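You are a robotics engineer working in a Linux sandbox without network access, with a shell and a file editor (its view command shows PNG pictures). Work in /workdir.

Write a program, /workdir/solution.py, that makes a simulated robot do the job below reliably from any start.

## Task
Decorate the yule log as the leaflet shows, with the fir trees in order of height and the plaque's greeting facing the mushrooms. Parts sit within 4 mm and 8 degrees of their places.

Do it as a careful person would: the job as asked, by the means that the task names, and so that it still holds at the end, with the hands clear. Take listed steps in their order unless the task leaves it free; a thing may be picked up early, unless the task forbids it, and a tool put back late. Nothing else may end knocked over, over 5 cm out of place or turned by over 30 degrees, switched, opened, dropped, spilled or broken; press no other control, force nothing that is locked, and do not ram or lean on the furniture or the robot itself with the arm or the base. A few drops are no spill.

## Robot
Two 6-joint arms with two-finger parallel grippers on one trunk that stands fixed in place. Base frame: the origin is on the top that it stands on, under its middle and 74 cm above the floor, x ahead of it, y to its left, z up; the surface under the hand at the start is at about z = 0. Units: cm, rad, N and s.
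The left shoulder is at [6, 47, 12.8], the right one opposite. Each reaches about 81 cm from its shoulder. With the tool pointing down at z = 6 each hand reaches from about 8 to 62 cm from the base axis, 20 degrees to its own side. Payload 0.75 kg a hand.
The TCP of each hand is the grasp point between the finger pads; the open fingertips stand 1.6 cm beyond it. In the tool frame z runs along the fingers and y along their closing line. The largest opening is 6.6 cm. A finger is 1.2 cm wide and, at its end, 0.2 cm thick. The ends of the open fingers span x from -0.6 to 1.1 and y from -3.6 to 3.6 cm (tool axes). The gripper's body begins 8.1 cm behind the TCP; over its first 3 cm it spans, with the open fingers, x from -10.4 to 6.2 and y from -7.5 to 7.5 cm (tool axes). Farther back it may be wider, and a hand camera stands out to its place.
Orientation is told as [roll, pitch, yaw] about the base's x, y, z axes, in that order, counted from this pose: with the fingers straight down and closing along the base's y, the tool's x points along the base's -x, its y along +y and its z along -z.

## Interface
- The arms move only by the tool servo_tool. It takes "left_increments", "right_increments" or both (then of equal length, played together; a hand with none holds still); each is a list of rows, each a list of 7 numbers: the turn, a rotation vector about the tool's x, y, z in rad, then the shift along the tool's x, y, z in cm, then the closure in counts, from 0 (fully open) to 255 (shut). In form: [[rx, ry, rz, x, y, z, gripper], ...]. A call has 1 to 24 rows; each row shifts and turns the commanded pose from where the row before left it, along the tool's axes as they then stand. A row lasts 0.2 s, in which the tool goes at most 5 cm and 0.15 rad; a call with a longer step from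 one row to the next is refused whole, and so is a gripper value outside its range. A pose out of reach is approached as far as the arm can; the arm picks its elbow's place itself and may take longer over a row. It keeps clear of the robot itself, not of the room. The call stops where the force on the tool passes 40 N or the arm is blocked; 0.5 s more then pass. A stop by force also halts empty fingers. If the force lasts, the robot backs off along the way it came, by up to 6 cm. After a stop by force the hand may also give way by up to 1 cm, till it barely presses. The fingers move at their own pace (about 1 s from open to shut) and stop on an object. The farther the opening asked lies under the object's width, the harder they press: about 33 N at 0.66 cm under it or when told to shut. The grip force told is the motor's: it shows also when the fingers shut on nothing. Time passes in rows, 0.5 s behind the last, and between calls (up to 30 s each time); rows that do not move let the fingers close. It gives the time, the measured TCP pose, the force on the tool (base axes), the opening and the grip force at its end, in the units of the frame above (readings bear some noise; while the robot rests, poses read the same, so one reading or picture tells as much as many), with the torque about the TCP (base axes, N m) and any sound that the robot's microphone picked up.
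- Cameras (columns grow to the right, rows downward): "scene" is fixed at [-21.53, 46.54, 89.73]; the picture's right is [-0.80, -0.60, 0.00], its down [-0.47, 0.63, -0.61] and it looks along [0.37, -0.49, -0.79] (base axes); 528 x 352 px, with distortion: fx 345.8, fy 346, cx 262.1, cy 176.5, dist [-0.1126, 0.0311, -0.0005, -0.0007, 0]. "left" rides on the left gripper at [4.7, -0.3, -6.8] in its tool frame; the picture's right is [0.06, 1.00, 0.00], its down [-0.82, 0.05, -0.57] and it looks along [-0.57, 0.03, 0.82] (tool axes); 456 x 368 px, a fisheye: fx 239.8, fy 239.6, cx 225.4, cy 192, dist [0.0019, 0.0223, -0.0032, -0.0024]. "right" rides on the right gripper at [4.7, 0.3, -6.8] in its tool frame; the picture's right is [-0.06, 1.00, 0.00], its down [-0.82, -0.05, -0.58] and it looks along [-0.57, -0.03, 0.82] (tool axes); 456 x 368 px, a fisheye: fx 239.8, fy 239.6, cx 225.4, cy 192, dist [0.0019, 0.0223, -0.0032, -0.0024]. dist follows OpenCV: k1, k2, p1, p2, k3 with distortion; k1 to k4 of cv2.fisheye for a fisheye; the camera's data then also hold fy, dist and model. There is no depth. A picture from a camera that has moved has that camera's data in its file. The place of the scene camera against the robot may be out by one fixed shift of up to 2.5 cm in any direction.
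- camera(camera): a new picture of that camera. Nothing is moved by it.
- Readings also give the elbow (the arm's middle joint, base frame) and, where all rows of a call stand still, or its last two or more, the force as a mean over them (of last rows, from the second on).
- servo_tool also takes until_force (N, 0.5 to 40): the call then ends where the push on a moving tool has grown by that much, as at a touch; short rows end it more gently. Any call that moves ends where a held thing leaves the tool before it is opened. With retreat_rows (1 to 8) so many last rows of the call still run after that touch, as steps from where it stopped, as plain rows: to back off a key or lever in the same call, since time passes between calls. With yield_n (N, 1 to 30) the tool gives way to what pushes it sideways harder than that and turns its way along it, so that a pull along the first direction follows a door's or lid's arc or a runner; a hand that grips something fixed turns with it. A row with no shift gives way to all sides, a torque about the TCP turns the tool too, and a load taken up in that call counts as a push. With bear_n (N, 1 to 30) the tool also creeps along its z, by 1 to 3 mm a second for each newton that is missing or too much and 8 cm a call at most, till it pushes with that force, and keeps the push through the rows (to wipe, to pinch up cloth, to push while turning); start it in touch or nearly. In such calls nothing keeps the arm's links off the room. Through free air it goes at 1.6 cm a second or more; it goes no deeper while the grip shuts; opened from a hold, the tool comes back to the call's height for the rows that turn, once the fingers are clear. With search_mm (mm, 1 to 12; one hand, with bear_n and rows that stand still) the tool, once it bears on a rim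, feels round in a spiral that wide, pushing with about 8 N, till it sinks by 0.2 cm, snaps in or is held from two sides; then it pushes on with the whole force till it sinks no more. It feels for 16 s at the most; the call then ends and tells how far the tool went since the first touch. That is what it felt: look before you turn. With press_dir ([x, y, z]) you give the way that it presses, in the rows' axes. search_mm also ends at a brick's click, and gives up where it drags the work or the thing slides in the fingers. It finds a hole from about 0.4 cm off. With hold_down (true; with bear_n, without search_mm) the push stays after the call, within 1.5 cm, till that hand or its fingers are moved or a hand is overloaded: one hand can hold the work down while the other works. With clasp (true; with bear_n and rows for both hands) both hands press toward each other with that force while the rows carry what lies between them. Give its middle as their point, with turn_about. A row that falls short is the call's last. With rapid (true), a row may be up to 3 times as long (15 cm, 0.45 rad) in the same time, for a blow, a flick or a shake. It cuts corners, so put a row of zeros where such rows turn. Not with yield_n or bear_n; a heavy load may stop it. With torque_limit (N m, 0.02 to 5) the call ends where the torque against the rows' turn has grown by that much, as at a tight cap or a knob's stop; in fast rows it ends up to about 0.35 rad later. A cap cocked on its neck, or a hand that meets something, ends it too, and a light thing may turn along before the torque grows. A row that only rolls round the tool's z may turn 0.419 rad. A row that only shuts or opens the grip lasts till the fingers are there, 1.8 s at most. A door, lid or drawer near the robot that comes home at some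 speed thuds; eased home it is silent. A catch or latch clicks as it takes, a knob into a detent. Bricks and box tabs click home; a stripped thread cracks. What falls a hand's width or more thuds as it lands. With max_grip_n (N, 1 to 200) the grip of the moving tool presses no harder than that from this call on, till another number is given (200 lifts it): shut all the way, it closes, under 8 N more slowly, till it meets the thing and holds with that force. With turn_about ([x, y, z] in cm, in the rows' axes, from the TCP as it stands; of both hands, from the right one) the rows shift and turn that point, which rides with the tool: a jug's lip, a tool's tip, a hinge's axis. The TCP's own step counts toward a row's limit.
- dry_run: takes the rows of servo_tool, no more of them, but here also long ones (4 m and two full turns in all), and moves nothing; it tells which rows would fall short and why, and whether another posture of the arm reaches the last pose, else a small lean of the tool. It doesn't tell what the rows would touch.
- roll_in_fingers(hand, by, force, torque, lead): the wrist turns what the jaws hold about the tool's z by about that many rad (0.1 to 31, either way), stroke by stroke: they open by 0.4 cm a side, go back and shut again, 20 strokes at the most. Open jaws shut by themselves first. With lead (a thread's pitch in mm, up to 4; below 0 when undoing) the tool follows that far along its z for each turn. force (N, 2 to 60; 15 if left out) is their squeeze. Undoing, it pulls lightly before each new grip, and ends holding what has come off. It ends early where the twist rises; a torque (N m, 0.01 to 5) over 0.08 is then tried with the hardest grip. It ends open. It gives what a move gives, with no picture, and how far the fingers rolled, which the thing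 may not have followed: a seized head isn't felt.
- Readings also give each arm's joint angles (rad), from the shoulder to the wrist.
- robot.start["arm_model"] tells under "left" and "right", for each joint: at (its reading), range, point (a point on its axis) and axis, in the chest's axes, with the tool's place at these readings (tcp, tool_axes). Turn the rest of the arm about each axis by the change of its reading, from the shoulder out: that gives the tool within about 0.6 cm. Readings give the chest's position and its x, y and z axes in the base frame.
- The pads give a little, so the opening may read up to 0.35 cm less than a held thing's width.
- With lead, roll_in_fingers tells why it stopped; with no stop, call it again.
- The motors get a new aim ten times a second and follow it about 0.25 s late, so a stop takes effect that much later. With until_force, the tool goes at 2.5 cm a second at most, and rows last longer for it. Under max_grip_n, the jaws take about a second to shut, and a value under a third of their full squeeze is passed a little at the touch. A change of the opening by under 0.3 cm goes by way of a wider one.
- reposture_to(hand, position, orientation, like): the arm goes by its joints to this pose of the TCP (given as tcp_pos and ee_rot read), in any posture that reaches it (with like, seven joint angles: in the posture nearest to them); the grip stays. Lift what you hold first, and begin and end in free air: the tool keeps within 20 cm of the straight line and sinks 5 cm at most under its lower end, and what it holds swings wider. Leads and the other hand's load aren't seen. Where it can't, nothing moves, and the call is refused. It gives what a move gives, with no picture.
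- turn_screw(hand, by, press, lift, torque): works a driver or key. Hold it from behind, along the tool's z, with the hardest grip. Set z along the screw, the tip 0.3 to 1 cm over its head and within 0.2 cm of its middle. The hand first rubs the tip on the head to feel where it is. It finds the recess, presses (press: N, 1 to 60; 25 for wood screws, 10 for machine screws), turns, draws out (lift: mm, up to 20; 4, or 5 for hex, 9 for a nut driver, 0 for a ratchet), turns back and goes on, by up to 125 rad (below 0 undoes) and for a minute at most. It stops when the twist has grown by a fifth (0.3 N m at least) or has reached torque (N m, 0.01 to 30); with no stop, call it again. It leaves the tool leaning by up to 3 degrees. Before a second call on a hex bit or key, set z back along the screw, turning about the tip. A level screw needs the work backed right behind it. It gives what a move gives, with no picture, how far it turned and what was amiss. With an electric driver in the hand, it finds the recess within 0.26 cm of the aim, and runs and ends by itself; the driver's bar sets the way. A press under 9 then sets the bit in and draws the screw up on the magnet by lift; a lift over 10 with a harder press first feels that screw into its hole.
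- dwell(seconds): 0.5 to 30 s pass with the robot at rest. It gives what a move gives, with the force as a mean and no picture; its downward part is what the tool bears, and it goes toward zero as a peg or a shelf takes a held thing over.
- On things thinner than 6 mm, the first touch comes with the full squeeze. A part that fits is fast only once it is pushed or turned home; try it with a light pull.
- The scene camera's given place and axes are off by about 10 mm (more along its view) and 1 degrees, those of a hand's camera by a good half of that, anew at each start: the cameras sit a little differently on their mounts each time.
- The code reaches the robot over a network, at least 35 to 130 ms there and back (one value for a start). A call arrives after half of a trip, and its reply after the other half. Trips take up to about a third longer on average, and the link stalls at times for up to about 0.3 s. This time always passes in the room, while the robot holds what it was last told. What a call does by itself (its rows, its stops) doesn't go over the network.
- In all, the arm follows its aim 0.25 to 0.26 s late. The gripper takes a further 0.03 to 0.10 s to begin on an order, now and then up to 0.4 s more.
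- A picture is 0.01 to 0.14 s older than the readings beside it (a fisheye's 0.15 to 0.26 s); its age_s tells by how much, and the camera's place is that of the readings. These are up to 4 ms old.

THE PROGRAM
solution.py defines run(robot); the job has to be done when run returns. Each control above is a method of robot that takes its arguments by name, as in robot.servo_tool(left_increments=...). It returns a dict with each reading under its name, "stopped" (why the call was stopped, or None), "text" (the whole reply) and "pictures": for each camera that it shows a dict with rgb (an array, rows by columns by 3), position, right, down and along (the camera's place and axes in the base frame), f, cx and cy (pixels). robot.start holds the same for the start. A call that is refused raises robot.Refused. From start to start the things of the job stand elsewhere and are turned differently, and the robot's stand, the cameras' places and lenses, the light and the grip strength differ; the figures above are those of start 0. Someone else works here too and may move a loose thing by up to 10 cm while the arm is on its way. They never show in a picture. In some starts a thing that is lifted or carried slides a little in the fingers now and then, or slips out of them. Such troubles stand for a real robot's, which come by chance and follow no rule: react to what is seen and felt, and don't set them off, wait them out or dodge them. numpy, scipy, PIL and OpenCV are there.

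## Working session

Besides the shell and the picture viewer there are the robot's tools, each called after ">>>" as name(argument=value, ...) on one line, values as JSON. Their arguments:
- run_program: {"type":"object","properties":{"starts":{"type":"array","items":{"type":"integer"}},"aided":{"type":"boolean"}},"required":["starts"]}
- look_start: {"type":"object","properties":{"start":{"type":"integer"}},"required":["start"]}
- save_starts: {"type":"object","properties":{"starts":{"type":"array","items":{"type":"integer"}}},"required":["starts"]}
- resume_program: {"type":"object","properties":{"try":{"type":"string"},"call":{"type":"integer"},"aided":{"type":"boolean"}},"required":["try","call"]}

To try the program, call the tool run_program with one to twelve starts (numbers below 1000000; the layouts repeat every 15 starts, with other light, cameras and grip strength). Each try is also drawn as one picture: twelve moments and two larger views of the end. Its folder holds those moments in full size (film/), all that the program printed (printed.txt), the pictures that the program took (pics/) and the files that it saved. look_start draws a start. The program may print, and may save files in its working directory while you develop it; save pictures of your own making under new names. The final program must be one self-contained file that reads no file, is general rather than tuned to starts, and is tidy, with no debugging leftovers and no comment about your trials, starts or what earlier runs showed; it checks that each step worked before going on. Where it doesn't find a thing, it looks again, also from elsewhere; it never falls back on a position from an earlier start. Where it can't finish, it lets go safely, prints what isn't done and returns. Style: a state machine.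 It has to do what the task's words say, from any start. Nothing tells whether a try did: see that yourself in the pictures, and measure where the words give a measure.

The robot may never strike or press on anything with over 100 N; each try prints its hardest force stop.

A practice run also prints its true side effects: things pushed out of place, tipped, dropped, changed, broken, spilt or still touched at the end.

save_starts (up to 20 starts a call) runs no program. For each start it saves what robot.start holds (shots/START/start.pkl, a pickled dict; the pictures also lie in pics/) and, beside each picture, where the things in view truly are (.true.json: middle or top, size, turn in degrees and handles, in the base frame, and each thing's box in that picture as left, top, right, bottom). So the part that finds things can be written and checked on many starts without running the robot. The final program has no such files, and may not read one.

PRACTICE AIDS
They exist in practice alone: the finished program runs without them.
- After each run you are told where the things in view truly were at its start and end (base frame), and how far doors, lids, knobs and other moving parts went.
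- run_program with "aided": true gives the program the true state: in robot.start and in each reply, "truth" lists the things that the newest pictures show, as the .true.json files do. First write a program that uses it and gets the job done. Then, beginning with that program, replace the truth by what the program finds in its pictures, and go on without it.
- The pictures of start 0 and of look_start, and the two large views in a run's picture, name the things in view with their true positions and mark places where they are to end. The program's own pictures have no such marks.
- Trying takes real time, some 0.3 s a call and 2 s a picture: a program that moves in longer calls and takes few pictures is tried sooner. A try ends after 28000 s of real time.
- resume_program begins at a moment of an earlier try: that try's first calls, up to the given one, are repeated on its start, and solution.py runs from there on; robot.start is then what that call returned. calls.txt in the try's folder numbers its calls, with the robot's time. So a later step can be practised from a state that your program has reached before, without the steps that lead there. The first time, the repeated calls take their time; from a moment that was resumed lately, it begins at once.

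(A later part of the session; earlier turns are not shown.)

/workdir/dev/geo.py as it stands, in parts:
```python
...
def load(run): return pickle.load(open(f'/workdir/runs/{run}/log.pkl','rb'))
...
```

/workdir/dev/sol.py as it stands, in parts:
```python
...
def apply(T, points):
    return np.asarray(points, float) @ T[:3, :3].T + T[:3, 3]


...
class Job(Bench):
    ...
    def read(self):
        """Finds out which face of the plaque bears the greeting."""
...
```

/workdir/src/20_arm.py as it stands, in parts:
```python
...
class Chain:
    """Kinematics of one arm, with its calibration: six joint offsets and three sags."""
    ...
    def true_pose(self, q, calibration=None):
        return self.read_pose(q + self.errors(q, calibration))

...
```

>>> run_program(starts=[51,52,53,54,55,56,57,58,59,60,61,62], aided=true)

```text
start 51: the program ran to its end; ended at 1060 s after 490 calls; force stops 0; side effects: none; picture: runs/020_start51/film.png
truly, at the start (base frame, cm): chocolate end plate middle [29.2, 37.7, 4.6], turned -59.0 degrees; chocolate end plate middle [32.0, 33.0, 4.6], turned -59.0 degrees; greeting plaque middle [34.8, 28.2, 2.7], turned 31.0 degrees; tall fir tree middle [20.0, -31.4, 4.8], turned 83.0 degrees; medium fir tree middle [19.2, -38.0, 4.3], turned 83.0 degrees; small fir tree middle [20.8, -24.9, 3.9], turned 83.0 degrees; mushroom stem middle [17.8, 29.9, 1.7], turned 65.0 degrees; mushroom cap middle [3.6, -13.4, 0.9], turned 72.0 degrees; mushroom stem middle [0.9, 32.1, 1.7], turned 96.0 degrees; mushroom cap middle [5.9, -23.8, 0.9], turned 127.0 degrees; mushroom stem middle [1.9, 20.0, 1.7], turned 119.0 degrees; mushroom cap middle [-0.3, -31.3, 0.9], turned 122.0 degrees; yule log leaflet middle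 [32.9, 0.5, 14.5], turned -90.0 degrees; chocolate rack middle [32.0, 33.0, 0.9], turned -59.0 degrees; yule log middle [16.5, 2.8, 3.8], turned -90.0 degrees; tree block middle [20.0, -31.4, 1.5], turned -97.0 degrees
truly, at the end (base frame, cm): chocolate end plate middle [19.0, 15.6, 4.8], turned -90.0 degrees; chocolate end plate middle [19.0, -10.1, 4.8], turned 90.0 degrees; greeting plaque middle [19.1, -4.5, 8.5], turned -90.0 degrees; tall fir tree middle [19.1, 12.1, 9.4], turned -40.0 degrees; medium fir tree middle [19.1, 6.9, 8.9], turned 0.0 degrees; small fir tree middle [19.1, 2.4, 8.5], turned 79.0 degrees; mushroom stem middle [11.2, 5.3, 2.5], turned 55.0 degrees; mushroom cap middle [11.7, -5.8, 4.3], turned 122.0 degrees; mushroom stem middle [11.5, 11.3, 2.5], turned -30.0 degrees; mushroom cap middle [11.2, 5.3, 4.3], turned 29.0 degrees; mushroom stem middle [11.6, -5.8, 2.5], turned -81.0 degrees; mushroom cap middle [11.4, 11.4, 4.3], turned -86.0 degrees; tree block middle [20.0, -31.0, 1.5], turned -97.0 degrees; chocolate rack middle [32.0, 33.0, 0.9], turned -59.0 degrees; yule log middle [16.5, 2.7, 3.8], turned -90.0 degrees; yule log leaflet middle [32.9, 0.5, 14.5], turned -90.0 degrees
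The yule log is decorated.

start 52: the program ran to its end; ended at 1454 s after 702 calls; force stops 0; side effects: none; picture: runs/020_start52/film.png
truly, at the start (base frame, cm): chocolate end plate middle [17.6, 37.2, 4.6], turned -93.0 degrees; chocolate end plate middle [17.4, 31.7, 4.6], turned -93.0 degrees; greeting plaque middle [17.1, 26.2, 2.7], turned -3.0 degrees; tall fir tree middle [20.2, -31.2, 4.8], turned 104.0 degrees; medium fir tree middle [21.8, -37.6, 4.3], turned 104.0 degrees; small fir tree middle [18.6, -24.8, 3.9], turned 104.0 degrees; mushroom stem middle [-0.5, 20.9, 1.7], turned 126.0 degrees; mushroom cap middle [4.1, -17.2, 0.9], turned 68.0 degrees; mushroom stem middle [9.0, 27.8, 1.7], turned 121.0 degrees; mushroom cap middle [10.9, -32.7, 0.9], turned 52.0 degrees; mushroom stem middle [9.1, 21.5, 1.7], turned 118.0 degrees; mushroom cap middle [2.5, -34.3, 0.9], turned 88.0 degrees; yule log leaflet middle [36.2, -8.0, 14.5], turned -88.0 degrees; tree block middle [20.2, -31.2, 1.5], turned -76.0 degrees; yule log middle [16.5, -2.2, 3.8], turned -90.0 degrees; chocolate rack middle [17.4, 31.7, 0.9], turned -93.0 degrees
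truly, at the end (base frame, cm): chocolate end plate middle [20.1, 36.8, 4.6], turned -93.0 degrees; chocolate end plate middle [19.2, -15.0, 4.8], turned 90.0 degrees; greeting plaque middle [19.1, -9.5, 8.5], turned -90.0 degrees; tall fir tree middle [19.1, 7.1, 9.4], turned -90.0 degrees; medium fir tree middle [19.1, 2.0, 8.9], turned 79.0 degrees; small fir tree middle [19.1, -2.5, 8.5], turned 68.0 degrees; mushroom stem middle [11.6, -10.6, 2.5], turned -94.0 degrees; mushroom cap middle [11.3, 0.4, 4.3], turned -75.0 degrees; mushroom stem middle [11.3, 0.3, 2.5], turned 151.0 degrees; mushroom cap middle [11.5, -10.6, 4.3], turned 115.0 degrees; mushroom stem middle [11.6, 6.3, 2.5], turned -114.0 degrees; mushroom cap middle [11.6, 6.3, 4.3], turned 129.0 degrees; tree block middle [19.9, -31.5, 1.5], turned -75.0 degrees; chocolate rack middle [17.4, 31.7, 0.9], turned -93.0 degrees; yule log leaflet middle [36.2, -8.0, 14.5], turned -88.0 degrees; yule log middle [16.5, -2.2, 3.8], turned -90.0 degrees
insert right end plate the right end plate does not go in
carry left end plate l; the commanded pose is now the measured one
skip left end plate
fetch small fir tree the tree is not where it was
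inspect right cap the left end plate does not sit in its place
fetch left end plate the plate is not where it was
skip left end plate
The yule log is decorated.

start 53: the program ran to its end; ended at 1007 s after 477 calls; force stops 0; side effects: none; picture: runs/020_start53/film.png
truly, at the start (base frame, cm): chocolate end plate middle [20.2, 37.1, 4.6], turned -92.0 degrees; chocolate end plate middle [20.0, 31.6, 4.6], turned -92.0 degrees; greeting plaque middle [19.7, 26.1, 2.7], turned -2.0 degrees; tall fir tree middle [22.3, -30.2, 4.8], turned 80.0 degrees; medium fir tree middle [21.2, -36.8, 4.3], turned 80.0 degrees; small fir tree middle [23.4, -23.7, 3.9], turned 80.0 degrees; mushroom stem middle [0.5, 25.3, 1.7], turned 59.0 degrees; mushroom cap middle [13.1, -22.7, 0.9], turned 122.0 degrees; mushroom stem middle [3.6, 30.7, 1.7], turned 76.0 degrees; mushroom cap middle [8.6, -33.9, 0.9], turned 94.0 degrees; mushroom stem middle [1.5, 18.2, 1.7], turned 126.0 degrees; mushroom cap middle [1.2, -29.4, 0.9], turned 107.0 degrees; yule log leaflet middle [34.5, 2.7, 14.5], turned -87.0 degrees; yule log middle [16.5, -2.2, 3.8], turned -90.0 degrees; tree block middle [22.3, -30.2, 1.5], turned -100.0 degrees; chocolate rack middle [20.0, 31.6, 0.9], turned -92.0 degrees
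truly, at the end (base frame, cm): chocolate end plate middle [19.2, -15.1, 4.8], turned -90.0 degrees; chocolate end plate middle [19.1, 10.6, 4.8], turned 90.0 degrees; greeting plaque middle [19.1, -9.5, 8.5], turned -91.0 degrees; tall fir tree middle [19.2, 7.1, 9.4], turned 20.0 degrees; medium fir tree middle [19.1, 2.0, 8.9], turned 41.0 degrees; small fir tree middle [19.1, -2.5, 8.5], turned 90.0 degrees; mushroom stem middle [11.5, 6.3, 2.5], turned -140.0 degrees; mushroom cap middle [11.4, 0.2, 4.3], turned 33.0 degrees; mushroom stem middle [11.6, -10.7, 2.5], turned -94.0 degrees; mushroom cap middle [11.6, 6.4, 4.3], turned 176.0 degrees; mushroom stem middle [11.3, 0.3, 2.5], turned -124.0 degrees; mushroom cap middle [11.6, -10.7, 4.3], turned -103.0 degrees; tree block middle [22.6, -29.7, 1.5], turned -100.0 degrees; chocolate rack middle [20.0, 31.6, 0.9], turned -92.0 degrees; yule log leaflet middle [34.5, 2.7, 14.5], turned -87.0 degrees; yule log middle [16.5, -2.2, 3.8], turned -90.0 degrees
fetch small fir tree the tree is not where it was
The yule log is decorated.

start 54: the program ran to its end; ended at 1045 s after 500 calls; force stops 0; side effects: none; picture: runs/020_start54/film.png
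truly, at the start (base frame, cm): chocolate end plate middle [28.7, 30.7, 4.6], turned -69.0 degrees; chocolate end plate middle [30.7, 25.6, 4.6], turned -69.0 degrees; greeting plaque middle [32.6, 20.5, 2.7], turned 21.0 degrees; tall fir tree middle [21.6, -31.7, 4.8], turned 92.0 degrees; medium fir tree middle [21.8, -38.3, 4.3], turned 92.0 degrees; small fir tree middle [21.4, -25.1, 3.9], turned 92.0 degrees; mushroom stem middle [0.3, 32.1, 1.7], turned 94.0 degrees; mushroom cap middle [2.0, -19.2, 0.9], turned 87.0 degrees; mushroom stem middle [15.7, 23.4, 1.7], turned 85.0 degrees; mushroom cap middle [10.3, -33.0, 0.9], turned 121.0 degrees; mushroom stem middle [3.0, 19.6, 1.7], turned 96.0 degrees; mushroom cap middle [0.4, -29.8, 0.9], turned 112.0 degrees; yule log leaflet middle [34.3, -9.8, 14.5], turned -87.0 degrees; chocolate rack middle [30.7, 25.6, 0.9], turned -69.0 degrees; yule log middle [16.5, -2.2, 3.8], turned -90.0 degrees; tree block middle [21.6, -31.7, 1.5], turned -88.0 degrees
truly, at the end (base frame, cm): chocolate end plate middle [19.1, 10.5, 4.8], turned -90.0 degrees; chocolate end plate middle [19.0, -15.1, 4.8], turned 90.0 degrees; greeting plaque middle [19.1, -9.6, 8.5], turned -90.0 degrees; tall fir tree middle [19.2, 7.0, 9.4], turned -90.0 degrees; medium fir tree middle [19.1, 1.9, 8.9], turned -91.0 degrees; small fir tree middle [19.1, -2.6, 8.5], turned -170.0 degrees; mushroom stem middle [11.5, 6.1, 2.5], turned 44.0 degrees; mushroom cap middle [11.2, 0.4, 4.3], turned 19.0 degrees; mushroom stem middle [11.6, -10.8, 2.5], turned 175.0 degrees; mushroom cap middle [11.6, -10.7, 4.3], turned -149.0 degrees; mushroom stem middle [11.2, 0.3, 2.5], turned -166.0 degrees; mushroom cap middle [11.6, 6.1, 4.3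], turned 143.0 degrees; tree block middle [21.4, -31.8, 1.5], turned -89.0 degrees; chocolate rack middle [30.6, 25.6, 0.9], turned -68.0 degrees; yule log leaflet middle [34.3, -9.8, 14.5], turned -87.0 degrees; yule log middle [16.5, -2.3, 3.8], turned -90.0 degrees
The yule log is decorated.

start 55: the program ran to its end; ended at 757 s after 364 calls; force stops 0; side effects: none; picture: runs/020_start55/film.png
truly, at the start (base frame, cm): chocolate end plate middle [16.1, 32.0, 4.6], turned -90.0 degrees; chocolate end plate middle [16.1, 26.5, 4.6], turned -90.0 degrees; greeting plaque middle [16.2, 21.0, 2.7], turned 0.0 degrees; tall fir tree middle [19.9, -32.5, 4.8], turned 90.0 degrees; medium fir tree middle [19.8, -39.1, 4.3], turned 90.0 degrees; small fir tree middle [19.9, -25.9, 3.9], turned 90.0 degrees; mushroom stem middle [5.8, 31.3, 1.7], turned 111.0 degrees; mushroom cap middle [2.1, -17.8, 0.9], turned 110.0 degrees; mushroom stem middle [1.1, 18.9, 1.7], turned 78.0 degrees; mushroom cap middle [2.4, -30.3, 0.9], turned 60.0 degrees; mushroom stem middle [2.0, 8.3, 1.7], turned 123.0 degrees; mushroom cap middle [11.1, -34.8, 0.9], turned 94.0 degrees; yule log leaflet middle [35.4, 1.6, 14.5], turned -90.0 degrees; yule log middle [16.5, -2.2, 3.8], turned -90.0 degrees; chocolate rack middle [16.1, 26.5, 0.9], turned -90.0 degrees; tree block middle [19.9, -32.5, 1.5], turned -90.0 degrees
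truly, at the end (base frame, cm): chocolate end plate middle [19.2, -15.0, 4.8], turned -90.0 degrees; chocolate end plate middle [19.0, 10.6, 4.8], turned -90.0 degrees; greeting plaque middle [19.2, -9.5, 8.5], turned -90.0 degrees; tall fir tree middle [19.1, 7.1, 9.4], turned -89.0 degrees; medium fir tree middle [19.1, 2.0, 8.9], turned -50.0 degrees; small fir tree middle [19.1, -2.5, 8.5], turned 39.0 degrees; mushroom stem middle [11.5, 6.2, 2.5], turned -27.0 degrees; mushroom cap middle [2.1, -17.8, 0.9], turned 110.0 degrees; mushroom stem middle [11.2, 0.2, 2.5], turned -162.0 degrees; mushroom cap middle [2.4, -30.3, 0.9], turned 60.0 degrees; mushroom stem middle [2.0, 8.3, 1.7], turned 123.0 degrees; mushroom cap middle [11.1, -34.8, 0.9], turned 94.0 degrees; yule log middle [16.5, -2.2, 3.8], turned -90.0 degrees; chocolate rack middle [16.1, 26.5, 0.9], turned -90.0 degrees; tree block middle [19.9, -32.5, 1.5], turned -90.0 degrees; yule log leaflet middle [35.4, 1.6, 14.5], turned -90.0 degrees
fetch right stem the left arm was stopped: out of reach
recover right stem the left arm was stopped: out of reach
recover right stem the left arm was stopped: out of reach
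recover right stem the left arm was stopped: out of reach
recover right stem the left arm was stopped: out of reach
recover right stem the left arm was stopped: out of reach
recover right stem the left arm was stopped: out of reach
recover right stem the left arm was stopped: out of reach
Not done: right stem, left cap, middle cap, right cap

start 56: the program ran to its end; ended at 1063 s after 492 calls; force stops 0; side effects: none; picture: runs/020_start56/film.png
truly, at the start (base frame, cm): chocolate end plate middle [16.8, 35.2, 4.6], turned -72.0 degrees; chocolate end plate middle [18.4, 29.9, 4.6], turned -72.0 degrees; greeting plaque middle [20.1, 24.7, 2.7], turned 18.0 degrees; tall fir tree middle [20.1, -31.7, 4.8], turned 85.0 degrees; medium fir tree middle [19.5, -38.3, 4.3], turned 85.0 degrees; small fir tree middle [20.7, -25.1, 3.9], turned 85.0 degrees; mushroom stem middle [2.5, 32.4, 1.7], turned 69.0 degrees; mushroom cap middle [3.9, -24.3, 0.9], turned 110.0 degrees; mushroom stem middle [7.8, 26.6, 1.7], turned 62.0 degrees; mushroom cap middle [10.0, -29.1, 0.9], turned 120.0 degrees; mushroom stem middle [5.0, 13.8, 1.7], turned 128.0 degrees; mushroom cap middle [0.1, -34.2, 0.9], turned 65.0 degrees; chocolate rack middle [18.4, 29.9, 0.9], turned -72.0 degrees; yule log leaflet middle [34.0, -7.8, 14.5], turned -92.0 degrees; tree block middle [20.1, -31.7, 1.5], turned -95.0 degrees; yule log middle [16.5, -2.2, 3.8], turned -90.0 degrees
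truly, at the end (base frame, cm): chocolate end plate middle [19.1, -15.2, 4.8], turned -90.0 degrees; chocolate end plate middle [19.1, 10.5, 4.8], turned -90.0 degrees; greeting plaque middle [19.1, -9.5, 8.5], turned -90.0 degrees; tall fir tree middle [19.1, 7.0, 9.4], turned -100.0 degrees; medium fir tree middle [19.1, 1.9, 8.9], turned 20.0 degrees; small fir tree middle [19.1, -2.6, 8.5], turned -170.0 degrees; mushroom stem middle [11.6, -10.8, 2.5], turned -98.0 degrees; mushroom cap middle [11.2, 0.2, 4.3], turned 101.0 degrees; mushroom stem middle [11.3, 0.2, 2.5], turned 82.0 degrees; mushroom cap middle [11.5, 6.2, 4.3], turned -180.0 degrees; mushroom stem middle [11.6, 6.2, 2.5], turned 39.0 degrees; mushroom cap middle [11.7, -10.7, 4.3], turned 106.0 degrees; tree block middle [20.1, -31.8, 1.5], turned -95.0 degrees; chocolate rack middle [18.4, 29.9, 0.9], turned -72.0 degrees; yule log leaflet middle [34.0, -7.8, 14.5], turned -92.0 degrees; yule log middle [16.5, -2.3, 3.8], turned -90.0 degrees
fetch right stem the stem is not where it was
The yule log is decorated.

start 57: the program ran to its end; ended at 1022 s after 480 calls; force stops 0; side effects: none; picture: runs/020_start57/film.png
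truly, at the start (base frame, cm): chocolate end plate middle [20.5, 30.8, 4.6], turned -111.0 degrees; chocolate end plate middle [18.6, 25.6, 4.6], turned -111.0 degrees; greeting plaque middle [16.7, 20.5, 2.7], turned -21.0 degrees; tall fir tree middle [22.9, -35.9, 4.8], turned 83.0 degrees; medium fir tree middle [22.1, -42.5, 4.3], turned 83.0 degrees; small fir tree middle [23.7, -29.4, 3.9], turned 83.0 degrees; mushroom stem middle [0.9, 32.6, 1.7], turned 66.0 degrees; mushroom cap middle [4.2, -19.8, 0.9], turned 72.0 degrees; mushroom stem middle [1.0, 19.4, 1.7], turned 99.0 degrees; mushroom cap middle [3.1, -33.2, 0.9], turned 76.0 degrees; mushroom stem middle [-0.4, 13.7, 1.7], turned 115.0 degrees; mushroom cap middle [11.5, -35.9, 0.9], turned 96.0 degrees; yule log leaflet middle [35.6, 3.3, 14.5], turned -86.0 degrees; yule log middle [16.5, -2.2, 3.8], turned -90.0 degrees; tree block middle [22.9, -35.9, 1.5], turned -97.0 degrees; chocolate rack middle [18.6, 25.6, 0.9], turned -111.0 degrees
truly, at the end (base frame, cm): chocolate end plate middle [19.2, 10.6, 4.8], turned -90.0 degrees; chocolate end plate middle [19.0, -15.1, 4.8], turned 90.0 degrees; greeting plaque middle [19.1, -9.5, 8.5], turned -90.0 degrees; tall fir tree middle [19.1, 7.1, 9.4], turned -99.0 degrees; medium fir tree middle [19.1, 2.0, 8.9], turned -60.0 degrees; small fir tree middle [19.1, -2.5, 8.5], turned -100.0 degrees; mushroom stem middle [11.6, -10.7, 2.5], turned 16.0 degrees; mushroom cap middle [11.3, 0.4, 4.3], turned 64.0 degrees; mushroom stem middle [11.3, 0.3, 2.5], turned 89.0 degrees; mushroom cap middle [11.6, 6.3, 4.3], turned 136.0 degrees; mushroom stem middle [11.6, 6.3, 2.5], turned -83.0 degrees; mushroom cap middle [11.6, -10.6, 4.3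], turned -151.0 degrees; tree block middle [22.8, -35.9, 1.5], turned -97.0 degrees; chocolate rack middle [18.6, 25.7, 0.9], turned -110.0 degrees; yule log leaflet middle [35.6, 3.3, 14.5], turned -86.0 degrees; yule log middle [16.5, -2.2, 3.8], turned -90.0 degrees
fetch middle stem the stem is not where it was
The yule log is decorated.

start 58: the program ran to its end; ended at 1002 s after 469 calls; force stops 0; side effects: none; picture: runs/020_start58/film.png
truly, at the start (base frame, cm): chocolate end plate middle [18.6, 29.8, 4.6], turned -81.0 degrees; chocolate end plate middle [19.4, 24.4, 4.6], turned -81.0 degrees; greeting plaque middle [20.3, 18.9, 2.7], turned 9.0 degrees; tall fir tree middle [21.8, -34.1, 4.8], turned 71.0 degrees; medium fir tree middle [19.7, -40.4, 4.3], turned 71.0 degrees; small fir tree middle [23.9, -27.9, 3.9], turned 71.0 degrees; mushroom stem middle [9.1, 33.0, 1.7], turned 90.0 degrees; mushroom cap middle [1.7, -21.0, 0.9], turned 109.0 degrees; mushroom stem middle [-0.6, 26.1, 1.7], turned 105.0 degrees; mushroom cap middle [9.2, -22.7, 0.9], turned 108.0 degrees; mushroom stem middle [-1.4, 10.5, 1.7], turned 77.0 degrees; mushroom cap middle [8.4, -28.9, 0.9], turned 83.0 degrees; yule log leaflet middle [34.8, 5.6, 14.5], turned -87.0 degrees; tree block middle [21.8, -34.1, 1.5], turned -109.0 degrees; chocolate rack middle [19.4, 24.4, 0.9], turned -81.0 degrees; yule log middle [16.5, -2.2, 3.8], turned -90.0 degrees
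truly, at the end (base frame, cm): chocolate end plate middle [19.1, 10.6, 4.8], turned -90.0 degrees; chocolate end plate middle [19.1, -15.0, 4.8], turned 90.0 degrees; greeting plaque middle [19.1, -9.3, 8.5], turned -90.0 degrees; tall fir tree middle [19.1, 7.1, 9.4], turned 20.0 degrees; medium fir tree middle [19.1, 2.0, 8.9], turned -51.0 degrees; small fir tree middle [19.1, -2.5, 8.5], turned -112.0 degrees; mushroom cap middle [11.6, 6.3, 4.3], turned 70.0 degrees; mushroom stem middle [11.2, 0.4, 2.5], turned 156.0 degrees; mushroom cap middle [11.3, 0.4, 4.3], turned 117.0 degrees; mushroom stem middle [11.5, -10.6, 2.5], turned 97.0 degrees; mushroom cap middle [11.6, -10.6, 4.3], turned 153.0 degrees; tree block middle [21.5, -34.1, 1.5], turned -109.0 degrees; chocolate rack middle [19.4, 24.6, 0.9], turned -80.0 degrees; yule log leaflet middle [34.8, 5.6, 14.5], turned -87.0 degrees; yule log middle [16.5, -2.2, 3.8], turned -90.0 degrees
fetch left cap the cap is not where it was
The yule log is decorated.

start 59: the program ran to its end; ended at 949 s after 460 calls; force stops 0; side effects: none; picture: runs/020_start59/film.png
truly, at the start (base frame, cm): chocolate end plate middle [22.6, 33.0, 4.6], turned -58.0 degrees; chocolate end plate middle [25.6, 28.4, 4.6], turned -58.0 degrees; greeting plaque middle [28.5, 23.7, 2.7], turned 32.0 degrees; tall fir tree middle [23.1, -32.2, 4.8], turned 91.0 degrees; medium fir tree middle [23.3, -38.8, 4.3], turned 91.0 degrees; small fir tree middle [22.9, -25.6, 3.9], turned 91.0 degrees; mushroom stem middle [0.6, 22.7, 1.7], turned 83.0 degrees; mushroom cap middle [2.5, -16.4, 0.9], turned 88.0 degrees; mushroom stem middle [7.5, 27.8, 1.7], turned 115.0 degrees; mushroom cap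 middle [9.8, -22.9, 0.9], turned 53.0 degrees; mushroom stem middle [11.1, 20.4, 1.7], turned 96.0 degrees; mushroom cap middle [14.4, -31.6, 0.9], turned 59.0 degrees; yule log leaflet middle [36.2, -4.6, 14.5], turned -88.0 degrees; yule log middle [16.5, -2.2, 3.8], turned -90.0 degrees; chocolate rack middle [25.6, 28.4, 0.9], turned -58.0 degrees; tree block middle [23.1, -32.2, 1.5], turned -89.0 degrees
truly, at the end (base frame, cm): chocolate end plate middle [19.0, -15.1, 4.8], turned 90.0 degrees; chocolate end plate middle [19.1, 10.6, 4.8], turned -90.0 degrees; greeting plaque middle [19.1, -9.5, 8.5], turned -90.0 degrees; tall fir tree middle [19.1, 7.1, 9.4], turned -100.0 degrees; medium fir tree middle [19.2, 2.0, 8.9], turned 69.0 degrees; small fir tree middle [19.1, -2.5, 8.5], turned 101.0 degrees; mushroom stem middle [11.6, -10.8, 2.5], turned 94.0 degrees; mushroom cap middle [11.6, -10.9, 4.3], turned 132.0 degrees; mushroom stem middle [11.2, 0.3, 2.5], turned -143.0 degrees; mushroom cap middle [11.2, 0.4, 4.3], turned -46.0 degrees; mushroom stem middle [11.6, 6.3, 2.5], turned 107.0 degrees; mushroom cap middle [11.5, 6.2, 4.3], turned -143.0 degrees; tree block middle [23.3, -32.0, 1.5], turned -89.0 degrees; chocolate rack middle [25.6, 28.4, 0.9], turned -58.0 degrees; yule log leaflet middle [36.2, -4.6, 14.5], turned -88.0 degrees; yule log middle [16.5, -2.2, 3.8], turned -90.0 degrees
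The yule log is decorated.

start 60: the program ran to its end; ended at 1064 s after 478 calls; force stops 0; side effects: none; picture: runs/020_start60/film.png
truly, at the start (base frame, cm): chocolate end plate middle [20.1, 35.7, 4.6], turned -55.0 degrees; chocolate end plate middle [23.2, 31.1, 4.6], turned -55.0 degrees; greeting plaque middle [26.3, 26.6, 2.7], turned 35.0 degrees; tall fir tree middle [26.6, -35.3, 4.8], turned 81.0 degrees; medium fir tree middle [25.6, -41.9, 4.3], turned 81.0 degrees; small fir tree middle [27.6, -28.8, 3.9], turned 81.0 degrees; mushroom stem middle [0.4, 20.5, 1.7], turned 91.0 degrees; mushroom cap middle [3.6, -23.5, 0.9], turned 105.0 degrees; mushroom stem middle [11.6, 25.3, 1.7], turned 114.0 degrees; mushroom cap middle [16.9, -22.5, 0.9], turned 101.0 degrees; mushroom stem middle [2.6, 16.5, 1.7], turned 102.0 degrees; mushroom cap middle [2.9, -34.5, 0.9], turned 72.0 degrees; yule log leaflet middle [34.6, -2.1, 14.5], turned -90.0 degrees; yule log middle [16.5, -2.2, 3.8], turned -90.0 degrees; chocolate rack middle [23.2, 31.1, 0.9], turned -55.0 degrees; tree block middle [26.6, -35.3, 1.5], turned -99.0 degrees
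truly, at the end (base frame, cm): chocolate end plate middle [19.1, 10.6, 4.8], turned -90.0 degrees; chocolate end plate middle [19.1, -15.1, 4.8], turned 90.0 degrees; greeting plaque middle [19.1, -9.6, 8.5], turned -90.0 degrees; tall fir tree middle [19.2, 7.0, 9.4], turned -100.0 degrees; medium fir tree middle [19.1, 1.9, 8.9], turned 69.0 degrees; small fir tree middle [19.2, -2.6, 8.5], turned 90.0 degrees; mushroom stem middle [11.3, 0.2, 2.5], turned 121.0 degrees; mushroom cap middle [11.6, 6.4, 4.3], turned -56.0 degrees; mushroom stem middle [11.6, 6.3, 2.5], turned -116.0 degrees; mushroom cap middle [11.3, 0.3, 4.3], turned -1.0 degrees; mushroom stem middle [11.6, -10.7, 2.5], turned 22.0 degrees; mushroom cap middle [11.6, -10.7, 4.3], turned -170.0 degrees; tree block middle [26.8, -35.4, 1.5], turned -99.0 degrees; chocolate rack middle [23.2, 31.2, 0.9], turned -55.0 degrees; yule log leaflet middle [34.6, -2.1, 14.5], turned -90.0 degrees; yule log middle [16.5, -2.3, 3.8], turned -90.0 degrees
fetch small fir tree the tree is not where it was
The yule log is decorated.

start 61: the program ran to its end; ended at 937 s after 434 calls; force stops 0; side effects: none; picture: runs/020_start61/film.png
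truly, at the start (base frame, cm): chocolate end plate middle [27.2, 35.0, 4.6], turned -76.0 degrees; chocolate end plate middle [28.5, 29.6, 4.6], turned -76.0 degrees; greeting plaque middle [29.8, 24.3, 2.7], turned 14.0 degrees; tall fir tree middle [27.9, -36.1, 4.8], turned 114.0 degrees; medium fir tree middle [30.6, -42.1, 4.3], turned 114.0 degrees; small fir tree middle [25.3, -30.1, 3.9], turned 114.0 degrees; mushroom stem middle [18.8, 32.4, 1.7], turned 119.0 degrees; mushroom cap middle [22.5, -22.4, 0.9], turned 91.0 degrees; mushroom stem middle [0.8, 27.3, 1.7], turned 123.0 degrees; mushroom cap middle [10.8, -23.7, 0.9], turned 91.0 degrees; mushroom stem middle [16.9, 19.1, 1.7], turned 90.0 degrees; mushroom cap middle [11.2, -32.2, 0.9], turned 111.0 degrees; yule log leaflet middle [35.2, -2.6, 14.5], turned -90.0 degrees; yule log middle [16.5, -2.2, 3.8], turned -90.0 degrees; chocolate rack middle [28.5, 29.6, 0.9], turned -76.0 degrees; tree block middle [27.9, -36.1, 1.5], turned -66.0 degrees
truly, at the end (base frame, cm): chocolate end plate middle [19.0, 10.6, 4.8], turned -90.0 degrees; chocolate end plate middle [19.0, -15.1, 4.8], turned 90.0 degrees; greeting plaque middle [19.1, -9.5, 8.5], turned -90.0 degrees; tall fir tree middle [19.1, 7.1, 9.4], turned -100.0 degrees; medium fir tree middle [19.1, 1.9, 8.9], turned 110.0 degrees; small fir tree middle [19.1, -2.5, 8.5], turned 90.0 degrees; mushroom stem middle [11.5, -10.7, 2.5], turned 21.0 degrees; mushroom cap middle [11.3, 0.3, 4.3], turned -28.0 degrees; mushroom stem middle [11.6, 6.2, 2.5], turned -45.0 degrees; mushroom cap middle [11.5, 6.3, 4.3], turned -49.0 degrees; mushroom stem middle [11.3, 0.3, 2.5], turned -180.0 degrees; mushroom cap middle [11.6, -10.6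, 4.3], turned -87.0 degrees; tree block middle [27.9, -36.0, 1.5], turned -66.0 degrees; chocolate rack middle [28.4, 29.8, 0.9], turned -76.0 degrees; yule log leaflet middle [35.2, -2.6, 14.5], turned -90.0 degrees; yule log middle [16.5, -2.2, 3.8], turned -90.0 degrees
The yule log is decorated.

start 62: the program ran to its end; ended at 1036 s after 482 calls; force stops 0; side effects: none; picture: runs/020_start62/film.png
truly, at the start (base frame, cm): chocolate end plate middle [17.2, 30.7, 4.6], turned -84.0 degrees; chocolate end plate middle [17.8, 25.2, 4.6], turned -84.0 degrees; greeting plaque middle [18.5, 19.7, 2.7], turned 6.0 degrees; tall fir tree middle [25.6, -36.2, 4.8], turned 69.0 degrees; medium fir tree middle [23.3, -42.3, 4.3], turned 69.0 degrees; small fir tree middle [27.9, -30.0, 3.9], turned 69.0 degrees; mushroom stem middle [1.1, 22.3, 1.7], turned 116.0 degrees; mushroom cap middle [11.6, -22.5, 0.9], turned 89.0 degrees; mushroom stem middle [4.9, 28.8, 1.7], turned 110.0 degrees; mushroom cap middle [10.1, -31.1, 0.9], turned 109.0 degrees; mushroom stem middle [1.7, 11.7, 1.7], turned 85.0 degrees; mushroom cap middle [4.2, -31.7, 0.9], turned 69.0 degrees; yule log leaflet middle [36.8, 0.6, 14.5], turned -91.0 degrees; yule log middle [16.5, -2.2, 3.8], turned -90.0 degrees; tree block middle [25.6, -36.2, 1.5], turned -111.0 degrees; chocolate rack middle [17.8, 25.2, 0.9], turned -84.0 degrees
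truly, at the end (base frame, cm): chocolate end plate middle [19.1, -15.2, 4.8], turned -90.0 degrees; chocolate end plate middle [19.0, 10.5, 4.8], turned -90.0 degrees; greeting plaque middle [19.1, -9.6, 8.5], turned -90.0 degrees; tall fir tree middle [19.1, 6.9, 9.4], turned -151.0 degrees; medium fir tree middle [19.0, 1.9, 8.9], turned -60.0 degrees; small fir tree middle [19.1, -2.7, 8.5], turned -130.0 degrees; mushroom stem middle [11.5, -10.9, 2.5], turned -103.0 degrees; mushroom cap middle [11.2, 0.3, 4.3], turned 98.0 degrees; mushroom stem middle [11.2, 0.2, 2.5], turned -149.0 degrees; mushroom cap middle [11.5, -10.8, 4.3], turned -171.0 degrees; mushroom cap middle [11.5, 6.1, 4.3], turned -170.0 degrees; tree block middle [25.6, -36.4, 1.5], turned -111.0 degrees; chocolate rack middle [17.9, 25.0, 0.9], turned -83.0 degrees; yule log middle [16.5, -2.3, 3.8], turned -90.0 degrees; yule log leaflet middle [36.8, 0.6, 14.5], turned -91.0 degrees
The yule log is decorated.
```

```bash
cd /workdir; sed -n '/== fetch right stem/,$p' runs/020_start55/trace.txt | grep -v "    fit" | cut -c1-250 | head -24; echo; grep -n "TROUBLE\|!!\|== " runs/020_start52/trace.txt | cut -c1-250 | head -40
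```

```text
== fetch right stem cpu 98 t 712.1
  move left 12 by [-9.48  8.05 -0.64] miss mm [ 1.04 -0.59 -0.74] deg 0.7
  pic 72 left tcp [2.07 8.1  7.07] gap 4.24 believed [2.06 8.05 1.64] truth stem [2.0, 8.3, 1.7] yaw 123.0 tilt 0
  !! ["left hand out of reach, approached as far as the arm can: row 7 (row 7: the arm would meet the robot's body; short by 0.5 cm and 0.017 rad)"]
  move left 2 by [ 0.12  0.23 -2.97] miss mm [ 0.85  0.85 -3.34] deg 0.3
## TROUBLE fetch right stem the left arm was stopped: out of reach
== recover right stem cpu 99 t 726.9
  move left 1 by [0. 0. 0.] miss mm [ 0.01  0.1  -0.2 ] deg 0.0
  !! ["left hand out of reach, approached as far as the arm can: row 1 (row 1: the arm would meet the robot's body; short by 0.5 cm and 0.017 rad)"]
  move left 6 by [-0.  -0.   4.5] miss mm [ -0.    0.1 -45. ] deg 0.0
## TROUBLE recover right stem the left arm was stopped: out of reach
== recover right stem cpu 99 t 730.3
  move left 1 by [0. 0. 0.] miss mm [-0.05  0.11 -0.1 ] deg 0.2
  !! ["left hand out of reach, approached as far as the arm can: row 1 (row 1: the arm would meet the robot's body; short by 0.6 cm and 0.017 rad)"]
  move left 6 by [-0.  -0.   4.5] miss mm [  0.1   0.2 -45.1] deg 0.0
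## TROUBLE recover right stem the left arm was stopped: out of reach
== recover right stem cpu 99 t 733.9
  move left 1 by [0. 0. 0.] miss mm [ 0.01  0.59 -0.2 ] deg 0.1
  !! ["left hand out of reach, approached as far as the arm can: row 1 (row 1: the arm would meet the robot's body; short by 0.6 cm and 0.017 rad)"]
  move left 6 by [-0.  -0.   4.5] miss mm [  0.1   0.1 -45. ] deg 0.0
## TROUBLE recover right stem the left arm was stopped: out of reach
== recover right stem cpu 99 t 737.2
  move left 1 by [0. 0. 0.] miss mm [ 0.05  0.22 -0.2 ] deg 0.2
  !! ["left hand out of reach, approached as far as the arm can: row 1 (row 1: the arm would meet the robot's body; short by 0.6 cm and 0.017 rad)"]

1:== survey  cpu 0 t 0
2:== choose  cpu 28 t 82.4
3:== fetch right end plate cpu 29 t 82.4
19:== hand_over right end plate cpu 29 t 126.5
47:== carry right end plate cpu 31 t 164.9
57:== insert right end plate cpu 33 t 174.6
81:== insert right end plate cpu 34 t 206.2
104:== insert right end plate cpu 34 t 236.3
124:== insert right end plate cpu 35 t 260.9
147:== insert right end plate cpu 36 t 290.8
170:== insert right end plate cpu 36 t 320.5
189:== insert right end plate cpu 37 t 343.4
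209:== insert right end plate cpu 37 t 368.1
229:## TROUBLE insert right end plate the right end plate does not go in
230:== recover right end plate cpu 38 t 392.6
247:== choose right end plate cpu 41 t 436.1
248:== fetch right end plate cpu 42 t 436.1
265:== carry right end plate cpu 43 t 456.1
275:== insert right end plate cpu 44 t 469.9
296:== release right end plate cpu 44 t 495.6
299:== verify right end plate cpu 44 t 501.1
307:== choose right end plate cpu 45 t 501.1
308:== fetch left end plate cpu 45 t 501.1
324:== carry left end plate cpu 46 t 526.4
325:  !! ['stopped in row 5 (left hand): the held thing left the tool; the commanded pose is now the measured one']
327:## TROUBLE carry left end plate the left arm was stopped: stopped in row 5 (left hand): the held thing left the tool; the commanded pose is now the measured one
328:== recover left end plate cpu 46 t 528.3
333:== choose left end plate cpu 46 t 542.5
334:== search left end plate cpu 46 t 542.5
352:== choose left end plate cpu 48 t 565.7
353:== fetch tall fir tree cpu 51 t 565.7
369:== carry tall fir tree cpu 52 t 593.4
379:== insert tall fir tree cpu 53 t 607.2
399:== release tall fir tree cpu 54 t 632.5
402:== verify tall fir tree cpu 54 t 638.1
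410:== choose tall fir tree cpu 55 t 638.1
411:== fetch medium fir tree cpu 57 t 638.1
427:== carry medium fir tree cpu 60 t 662.1
437:== insert medium fir tree cpu 61 t 671.0
460:== release medium fir tree cpu 62 t 700.8
```

```bash
cd /workdir && sed -n '3,124p' runs/020_start52/trace.txt | grep -v "    fit\|  move" | cut -c1-200; sed -n '57,81p' runs/020_start52/trace.txt | grep move| cut -c1-200; sed -n '230,352p' runs/020_start52/trace.txt | grep -v "    fit\|  move" | cut -c1-200; sed -n '308,327p' runs/020_start52/trace.txt | cut -c1-150
```

```text
== fetch right end plate cpu 29 t 82.4
  pic 18 left tcp [20.2  31.36 13.21] gap 2.83 believed [16.58 31.61  4.6 ] truth plate [17.4, 31.7, 4.6] yaw -93.0 tilt 0
  pic 19 left tcp [20.09 31.36 10.26] gap 2.83 believed [16.45 31.55  4.66] truth plate [17.4, 31.7, 4.6] yaw -93.0 tilt 0
  pic 20 left tcp [20.04 31.4   8.68] gap 0.49 believed [16.36 31.57  4.58] truth plate [17.4, 31.7, 4.6] yaw -93.0 tilt 0
== hand_over right end plate cpu 29 t 126.5
  pic 21 left tcp [17.08 -1.6  18.7 ] gap 0.49 believed [15.25 -4.76 14.63] truth plate [16.2, -4.4, 14.2] yaw -30.0 tilt 5
  pic 22 right tcp [ 12.51 -10.17  22.9 ] gap 2.81 believed [16.38 31.57  4.63] truth rack [17.4, 31.7, 0.9] yaw -93.0 tilt 0
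  pic 23 right tcp [13.14 -8.16 19.64] gap 2.81 believed [16.38 31.57  4.63] truth rack [17.4, 31.7, 0.9] yaw -93.0 tilt 0
  pic 24 right tcp [13.71 -7.29 18.65] gap 0.47 believed [15.39 -4.45 14.39] truth plate [16.1, -4.3, 14.3] yaw -31.0 tilt 5
== carry right end plate cpu 31 t 164.9
  pic 25 right tcp [ 14.19 -16.25  11.67] gap 0.47 believed [ 17.87 -16.26   7.83] truth plate [18.4, -16.1, 7.6] yaw -90.0 tilt 11 onlog [  1.9 -13.9   7.6]
    => onlog [  1.95 -13.85   7.75] lean 6.6
== insert right end plate cpu 33 t 174.6
  pic 26 right tcp [ 14.69 -15.28  11.01] gap 0.47 believed [ 18.41 -15.29   7.18] truth plate [18.9, -15.1, 7.0] yaw -90.0 tilt 11 onlog [  2.4 -12.9   7. ]
    => onlog [  2.44 -12.88   7.11] lean 6.8
== insert right end plate cpu 34 t 206.2
  pic 27 right tcp [ 14.66 -15.22  10.93] gap 0.47 believed [ 18.41 -15.25   7.11] truth plate [19.2, -15.1, 7.2] yaw -90.0 tilt 16 onlog [  2.7 -12.9   7.2]
    => onlog [  2.58 -12.86   7.54] lean 7.6
== insert right end plate cpu 34 t 236.3
  pic 28 right tcp [ 14.52 -15.28  10.74] gap 0.47 believed [ 18.37 -15.29   7.38] truth plate [19.0, -15.1, 7.0] yaw -90.0 tilt 16 onlog [  2.5 -12.9   7. ]
    => onlog [  2.42 -12.91   7.3 ] lean 7.1
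== insert right end plate cpu 35 t 260.9
  move right 1 by [-0.08  0.06 -0.38] miss mm [ 0.77  0.   -0.19] deg 0.3
  move right 1 by [-0.06  0.06 -0.25] miss mm [ 0.45 -0.18 -1.18] deg 0.2
  move right 1 by [-0.05  0.02 -0.01] miss mm [0.66 0.12 0.16] deg 0.1
  move right 1 by [-0.07 -0.01 -0.02] miss mm [ 0.58  0.02 -0.14] deg 0.0
  move right 1 by [-0.06 -0.    0.01] miss mm [ 0.68  0.02 -0.14] deg 0.1
  move right 1 by [-0.07 -0.    0.01] miss mm [0.68 0.02 0.06] deg 0.1
  move right 1 by [-0.07 -0.   -0.01] miss mm [ 0.66 -0.08  0.05] deg 0.2
  move right 2 by [-0.07  0.01 -0.29] miss mm [0.68 0.01 0.73] deg 0.3
  move right 2 by [-0.07 -0.   -0.36] miss mm [0.84 0.11 0.13] deg 0.3
  move right 2 by [-0.08 -0.01 -0.3 ] miss mm [0.58 0.21 0.32] deg 0.2
  move right 3 by [-0.46 -0.02 -0.03] miss mm [ 0.55 -0.19 -0.05] deg 0.2
  move right 3 by [0.46 0.02 0.  ] miss mm [0.43 0.01 0.11] deg 0.1
  move right 2 by [ 0.32 -0.   -0.04] miss mm [-0.34  0.01  2.65] deg 0.3
  move right 2 by [ 0.18 -0.   -0.3 ] miss mm [-0.73  0.01  3.  ] deg 0.4
  move right 3 by [ 0.07 -0.   -0.6 ] miss mm [-0.59  0.1   3.56] deg 0.4
  move right 3 by [ 0.06 -0.01 -0.66] miss mm [-0.35  0.19  4.41] deg 0.5
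== recover right end plate cpu 38 t 392.6
== choose right end plate cpu 41 t 436.1
== fetch right end plate cpu 42 t 436.1
  pic 34 right tcp [ 27.17 -35.99  12.93] gap 2.78 believed [ 30. -36.   4.] truth plate [30.2, -35.9, 4.0] yaw -90.0 tilt 0
  pic 35 right tcp [ 26.69 -35.84   9.6 ] gap 2.78 believed [ 29.51 -35.84   3.71] truth plate [30.2, -35.9, 4.0] yaw -90.0 tilt 0
  pic 36 right tcp [ 26.71 -35.88   8.11] gap 0.5 believed [ 29.53 -35.88   3.75] truth plate [30.2, -35.9, 4.0] yaw -90.0 tilt 0
== carry right end plate cpu 43 t 456.1
  pic 37 right tcp [ 21.97 -16.23  12.1 ] gap 0.5 believed [ 18.67 -16.28   8.12] truth plate [19.7, -16.1, 8.1] yaw 90.0 tilt 6 onlog [  3.1 -14.    8.1]
    => onlog [  3.05 -14.03   8.05] lean 5.8
== insert right end plate cpu 44 t 469.9
  pic 38 right tcp [ 21.75 -15.23  11.13] gap 0.5 believed [ 18.41 -15.24   7.22] truth plate [19.4, -15.1, 7.1] yaw 90.0 tilt 7 onlog [  2.8 -13.    7.1]
    => onlog [  2.79 -13.05   7.11] lean 6.5
== release right end plate cpu 44 t 495.6
== verify right end plate cpu 44 t 501.1
  pic 39 right tcp [ 20.97 -15.16  13.6 ] gap 1.6 believed [ 18.18 -15.03   4.8 ] truth plate [19.2, -14.9, 4.8] yaw 90.0 tilt 0 onlog [  2.6 -12.8   4.8]
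== choose right end plate cpu 45 t 501.1
== fetch left end plate cpu 45 t 501.1
  pic 40 left tcp [19.92 36.97 13.47] gap 2.83 believed [16.73 37.16  4.6 ] truth plate [17.6, 37.2, 4.6] yaw -93.0 tilt 0
  pic 41 left tcp [19.68 36.98 10.27] gap 2.83 believed [16.63 37.07  4.46] truth plate [17.6, 37.2, 4.6] yaw -93.0 tilt 0
  pic 42 left tcp [19.78 36.91  8.84] gap 0.49 believed [16.63 37.05  4.53] truth plate [17.6, 37.2, 4.6] yaw -93.0 tilt 0
== carry left end plate cpu 46 t 526.4
  !! ['stopped in row 5 (left hand): the held thing left the tool; the commanded pose is now the measured one']
## TROUBLE carry left end plate the left arm was stopped: stopped in row 5 (left hand): the held thing left the tool; the commanded pose is now the measured one
== recover left end plate cpu 46 t 528.3
== choose left end plate cpu 46 t 542.5
== search left end plate cpu 46 t 542.5
  pic 43 left tcp [14.38 35.8  18.85] gap 6.59
  pic 44 left tcp [17.27 33.16 18.78] gap 6.59
  pic 45 left tcp [18.44 38.21 18.9 ] gap 6.59
  truth [('plate', [20.1, 36.8, 4.6], -93.0, 4), ('plate', [19.2, -14.9, 4.8], 90.0, 0)]
## SKIP left end plate
== choose left end plate cpu 48 t 565.7
== fetch left end plate cpu 45 t 501.1
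  move right 9 by [ -2.97 -18.84  12.4 ] miss mm [-0.31 -0.1   0.06] deg 0.4
  move left 12 by [  1.83   3.12 -12.64] miss mm [ 1.13 -1.02  0.85] deg 0.7
  pic 40 left tcp [19.92 36.97 13.47] gap 2.83 believed [16.73 37.16  4.6 ] truth plate [17.6, 37.2, 4.6] yaw -93.0 tilt 0
    fit plate 76/81 mm [ 3.46  1.01 -1.41] deg [ 0.02  0.08 -0.28]
  move left 2 by [-0.21 -0.05 -3.19] miss mm [ 0.02 -0.25 -1.8 ] deg 0.2
  move left 1 by [-0.    0.03  0.18] miss mm [0.01 0.54 0.37] deg 0.1
  pic 41 left tcp [19.68 36.98 10.27] gap 2.83 believed [16.63 37.07  4.46] truth plate [17.6, 37.2, 4.6] yaw -93.0 tilt 0
    fit plate 89/91 mm [-0.21 -0.11  0.77] deg [0.07 0.   0.11]
  move left 1 by [ 0.06 -0.04 -1.41] miss mm [ 0.77 -0.57 -0.26] deg 0.1
  pic 42 left tcp [19.78 36.91  8.84] gap 0.49 believed [16.63 37.05  4.53] truth plate [17.6, 37.2, 4.6] yaw -93.0 tilt 0
    fit plate 55/63 mm [ 0.01 -0.1  -0.82] deg [ 0.16 -0.56  0.22]
    fit plate 62/63 mm [ 0.22 -0.2  -1.58] deg [ 0.11 -1.14  0.35]
    fit plate 59/63 mm [ 0.11 -0.17 -1.38] deg [ 0.08 -1.24  0.36]
    fit plate 62/63 mm [ 0.11 -0.18 -1.39] deg [ 0.1  -1.25  0.37]
  move left 4 by [-0.    0.    2.44] miss mm [-0.13  0.86 -0.38] deg 0.1
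== carry left end plate cpu 46 t 526.4
  !! ['stopped in row 5 (left hand): the held thing left the tool; the commanded pose is now the measured one']
  move left 29 by [ -5.45 -25.35   0.62] miss mm [ 56.22 240.38   9.77] deg 171.6
## TROUBLE carry left end plate the left arm was stopped: stopped in row 5 (left hand): the held thing left the tool; the commanded pose is now the me
```

```bash
cd /workdir/dev && cat > sl.py <<'E'
from lib import *
rows={}
for f in sorted(glob.glob('/workdir/runs/01[569]*/log.pkl')+glob.glob('/workdir/runs/02*/log.pkl')):
    run=f.split('/')[-2];D=pickle.load(open(f,'rb'));st=D['start'];s=int(run.split('start')[1]);C={c:Chain(st,c) for c in('left','right')}
    for c in C:C[c].calibration=D['cal'][c][2]
    pics=D['pics'];out=[];prev=None;grip=None
    for n,d in enumerate(pics):
        if not d['load']: continue
        name=d['load'][0];sh=eval(name);tool=C[d['hand']].true_pose(d['q']);mid=apply(tool@d['load'][1],(0,0,sh.height/2))
        t=min([x for x in d['truth'] if sh.kind in x['name']] or [None],key=lambda x:x and np.linalg.norm(np.array(x['centre'])-mid))
        if t is None: continue
        key=(name,d['hand'],d['seat'])
        dz=t['centre'][2]-tool[2,3]
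        if prev and prev[0]==key and d['state'] in('carry','hand_over') and prev[1] in('fetch','hand_over'):
            if t['tilt']>=4 and sh.kind not in('plate','plaque') or sh.kind in('plate','plaque') and (t['tilt']>9 or (d['state']=='hand_over' and t['tilt']>3)): out.append(f"{sh.kind} tilt{t['tilt']}")
        prev=(key,d['state'])
    # slides by the fits
    tr=open(f.replace('log.pkl','trace.txt')).read()
    seq=[(n,d) for n,d in enumerate(pics) if d['load']]
    for (n,a),(m,b) in zip(seq,seq[1:]):
        if a['load'][0]==b['load'][0] and a['hand']==b['hand'] and a['seat']==b['seat'] and b['state']!='fetch' and not(b['state']=='hand_over' and a['state']=='hand_over') and a['state'] in('carry','hand_over') and m==n+1:
            sh=eval(a['load'][0]);c=(0,0,sh.height/2);d=np.linalg.norm(apply(a['load'][1],c)-apply(b['load'][1],c))
            if d>.13: out.append(f'{sh.kind}:{10*d:.1f}')
    if 'left the tool' in tr: out.append('OUT')
    rows.setdefault(s%15,[]).append(f'{run[1:3]}/{s} '+' '.join(out))
for k in sorted(rows):print(k,' | '.join(rows[k]))
E
python sl.py
```

```text
0 15/0 plaque tilt10 | 16/30  | 19/45 plate:2.1 cap:3.7 | 20/60 plate:1.5
1 16/31  | 19/46 plate:1.4 tree:1.7 plaque:2.0 stem:2.9 cap:2.4 | 20/61 plaque:3.6
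2 16/32 stem tilt6 stem tilt6 plate:1.7 stem:1.5 stem:5.0 stem:3.5 | 19/47 plate:1.8 | 20/62 plate:1.9 plate:1.8
3 16/33  | 19/48 plate:1.7
4 16/34 stem:2.1 | 19/49 plate:1.5 plate:1.5
5 16/35 plate:1.4 | 19/50 plaque tilt10
6 19/21  | 20/51 plate:1.5 plate:2.0 cap:3.4
7 15/22 plaque:1.8 | 16/37 plate:1.4 cap:1.8 | 19/7 plate:2.5 | 20/52 plate tilt5 plate tilt11 plaque:2.4 stem:2.4 OUT
8 16/38  | 20/53 plate:2.0 tree:2.9 stem:3.7
9 19/24 plaque:1.4 | 20/54 tree tilt5 plate:1.6 plate:1.4 tree:2.8
10 16/40 stem:1.4 | 20/55 plate:1.8 plate:1.9 stem:4.6
11 16/41 plate:1.6 stem:6.2 | 20/56 
12 16/42 plate:1.5 | 19/27  | 20/57 
13 16/43 plate:2.1 cap:4.3 | 20/58 
14 19/29 plaque tilt10 | 19/44 plaque tilt10 | 20/59 plate:1.4 plate:1.3 plaque:2.4
```

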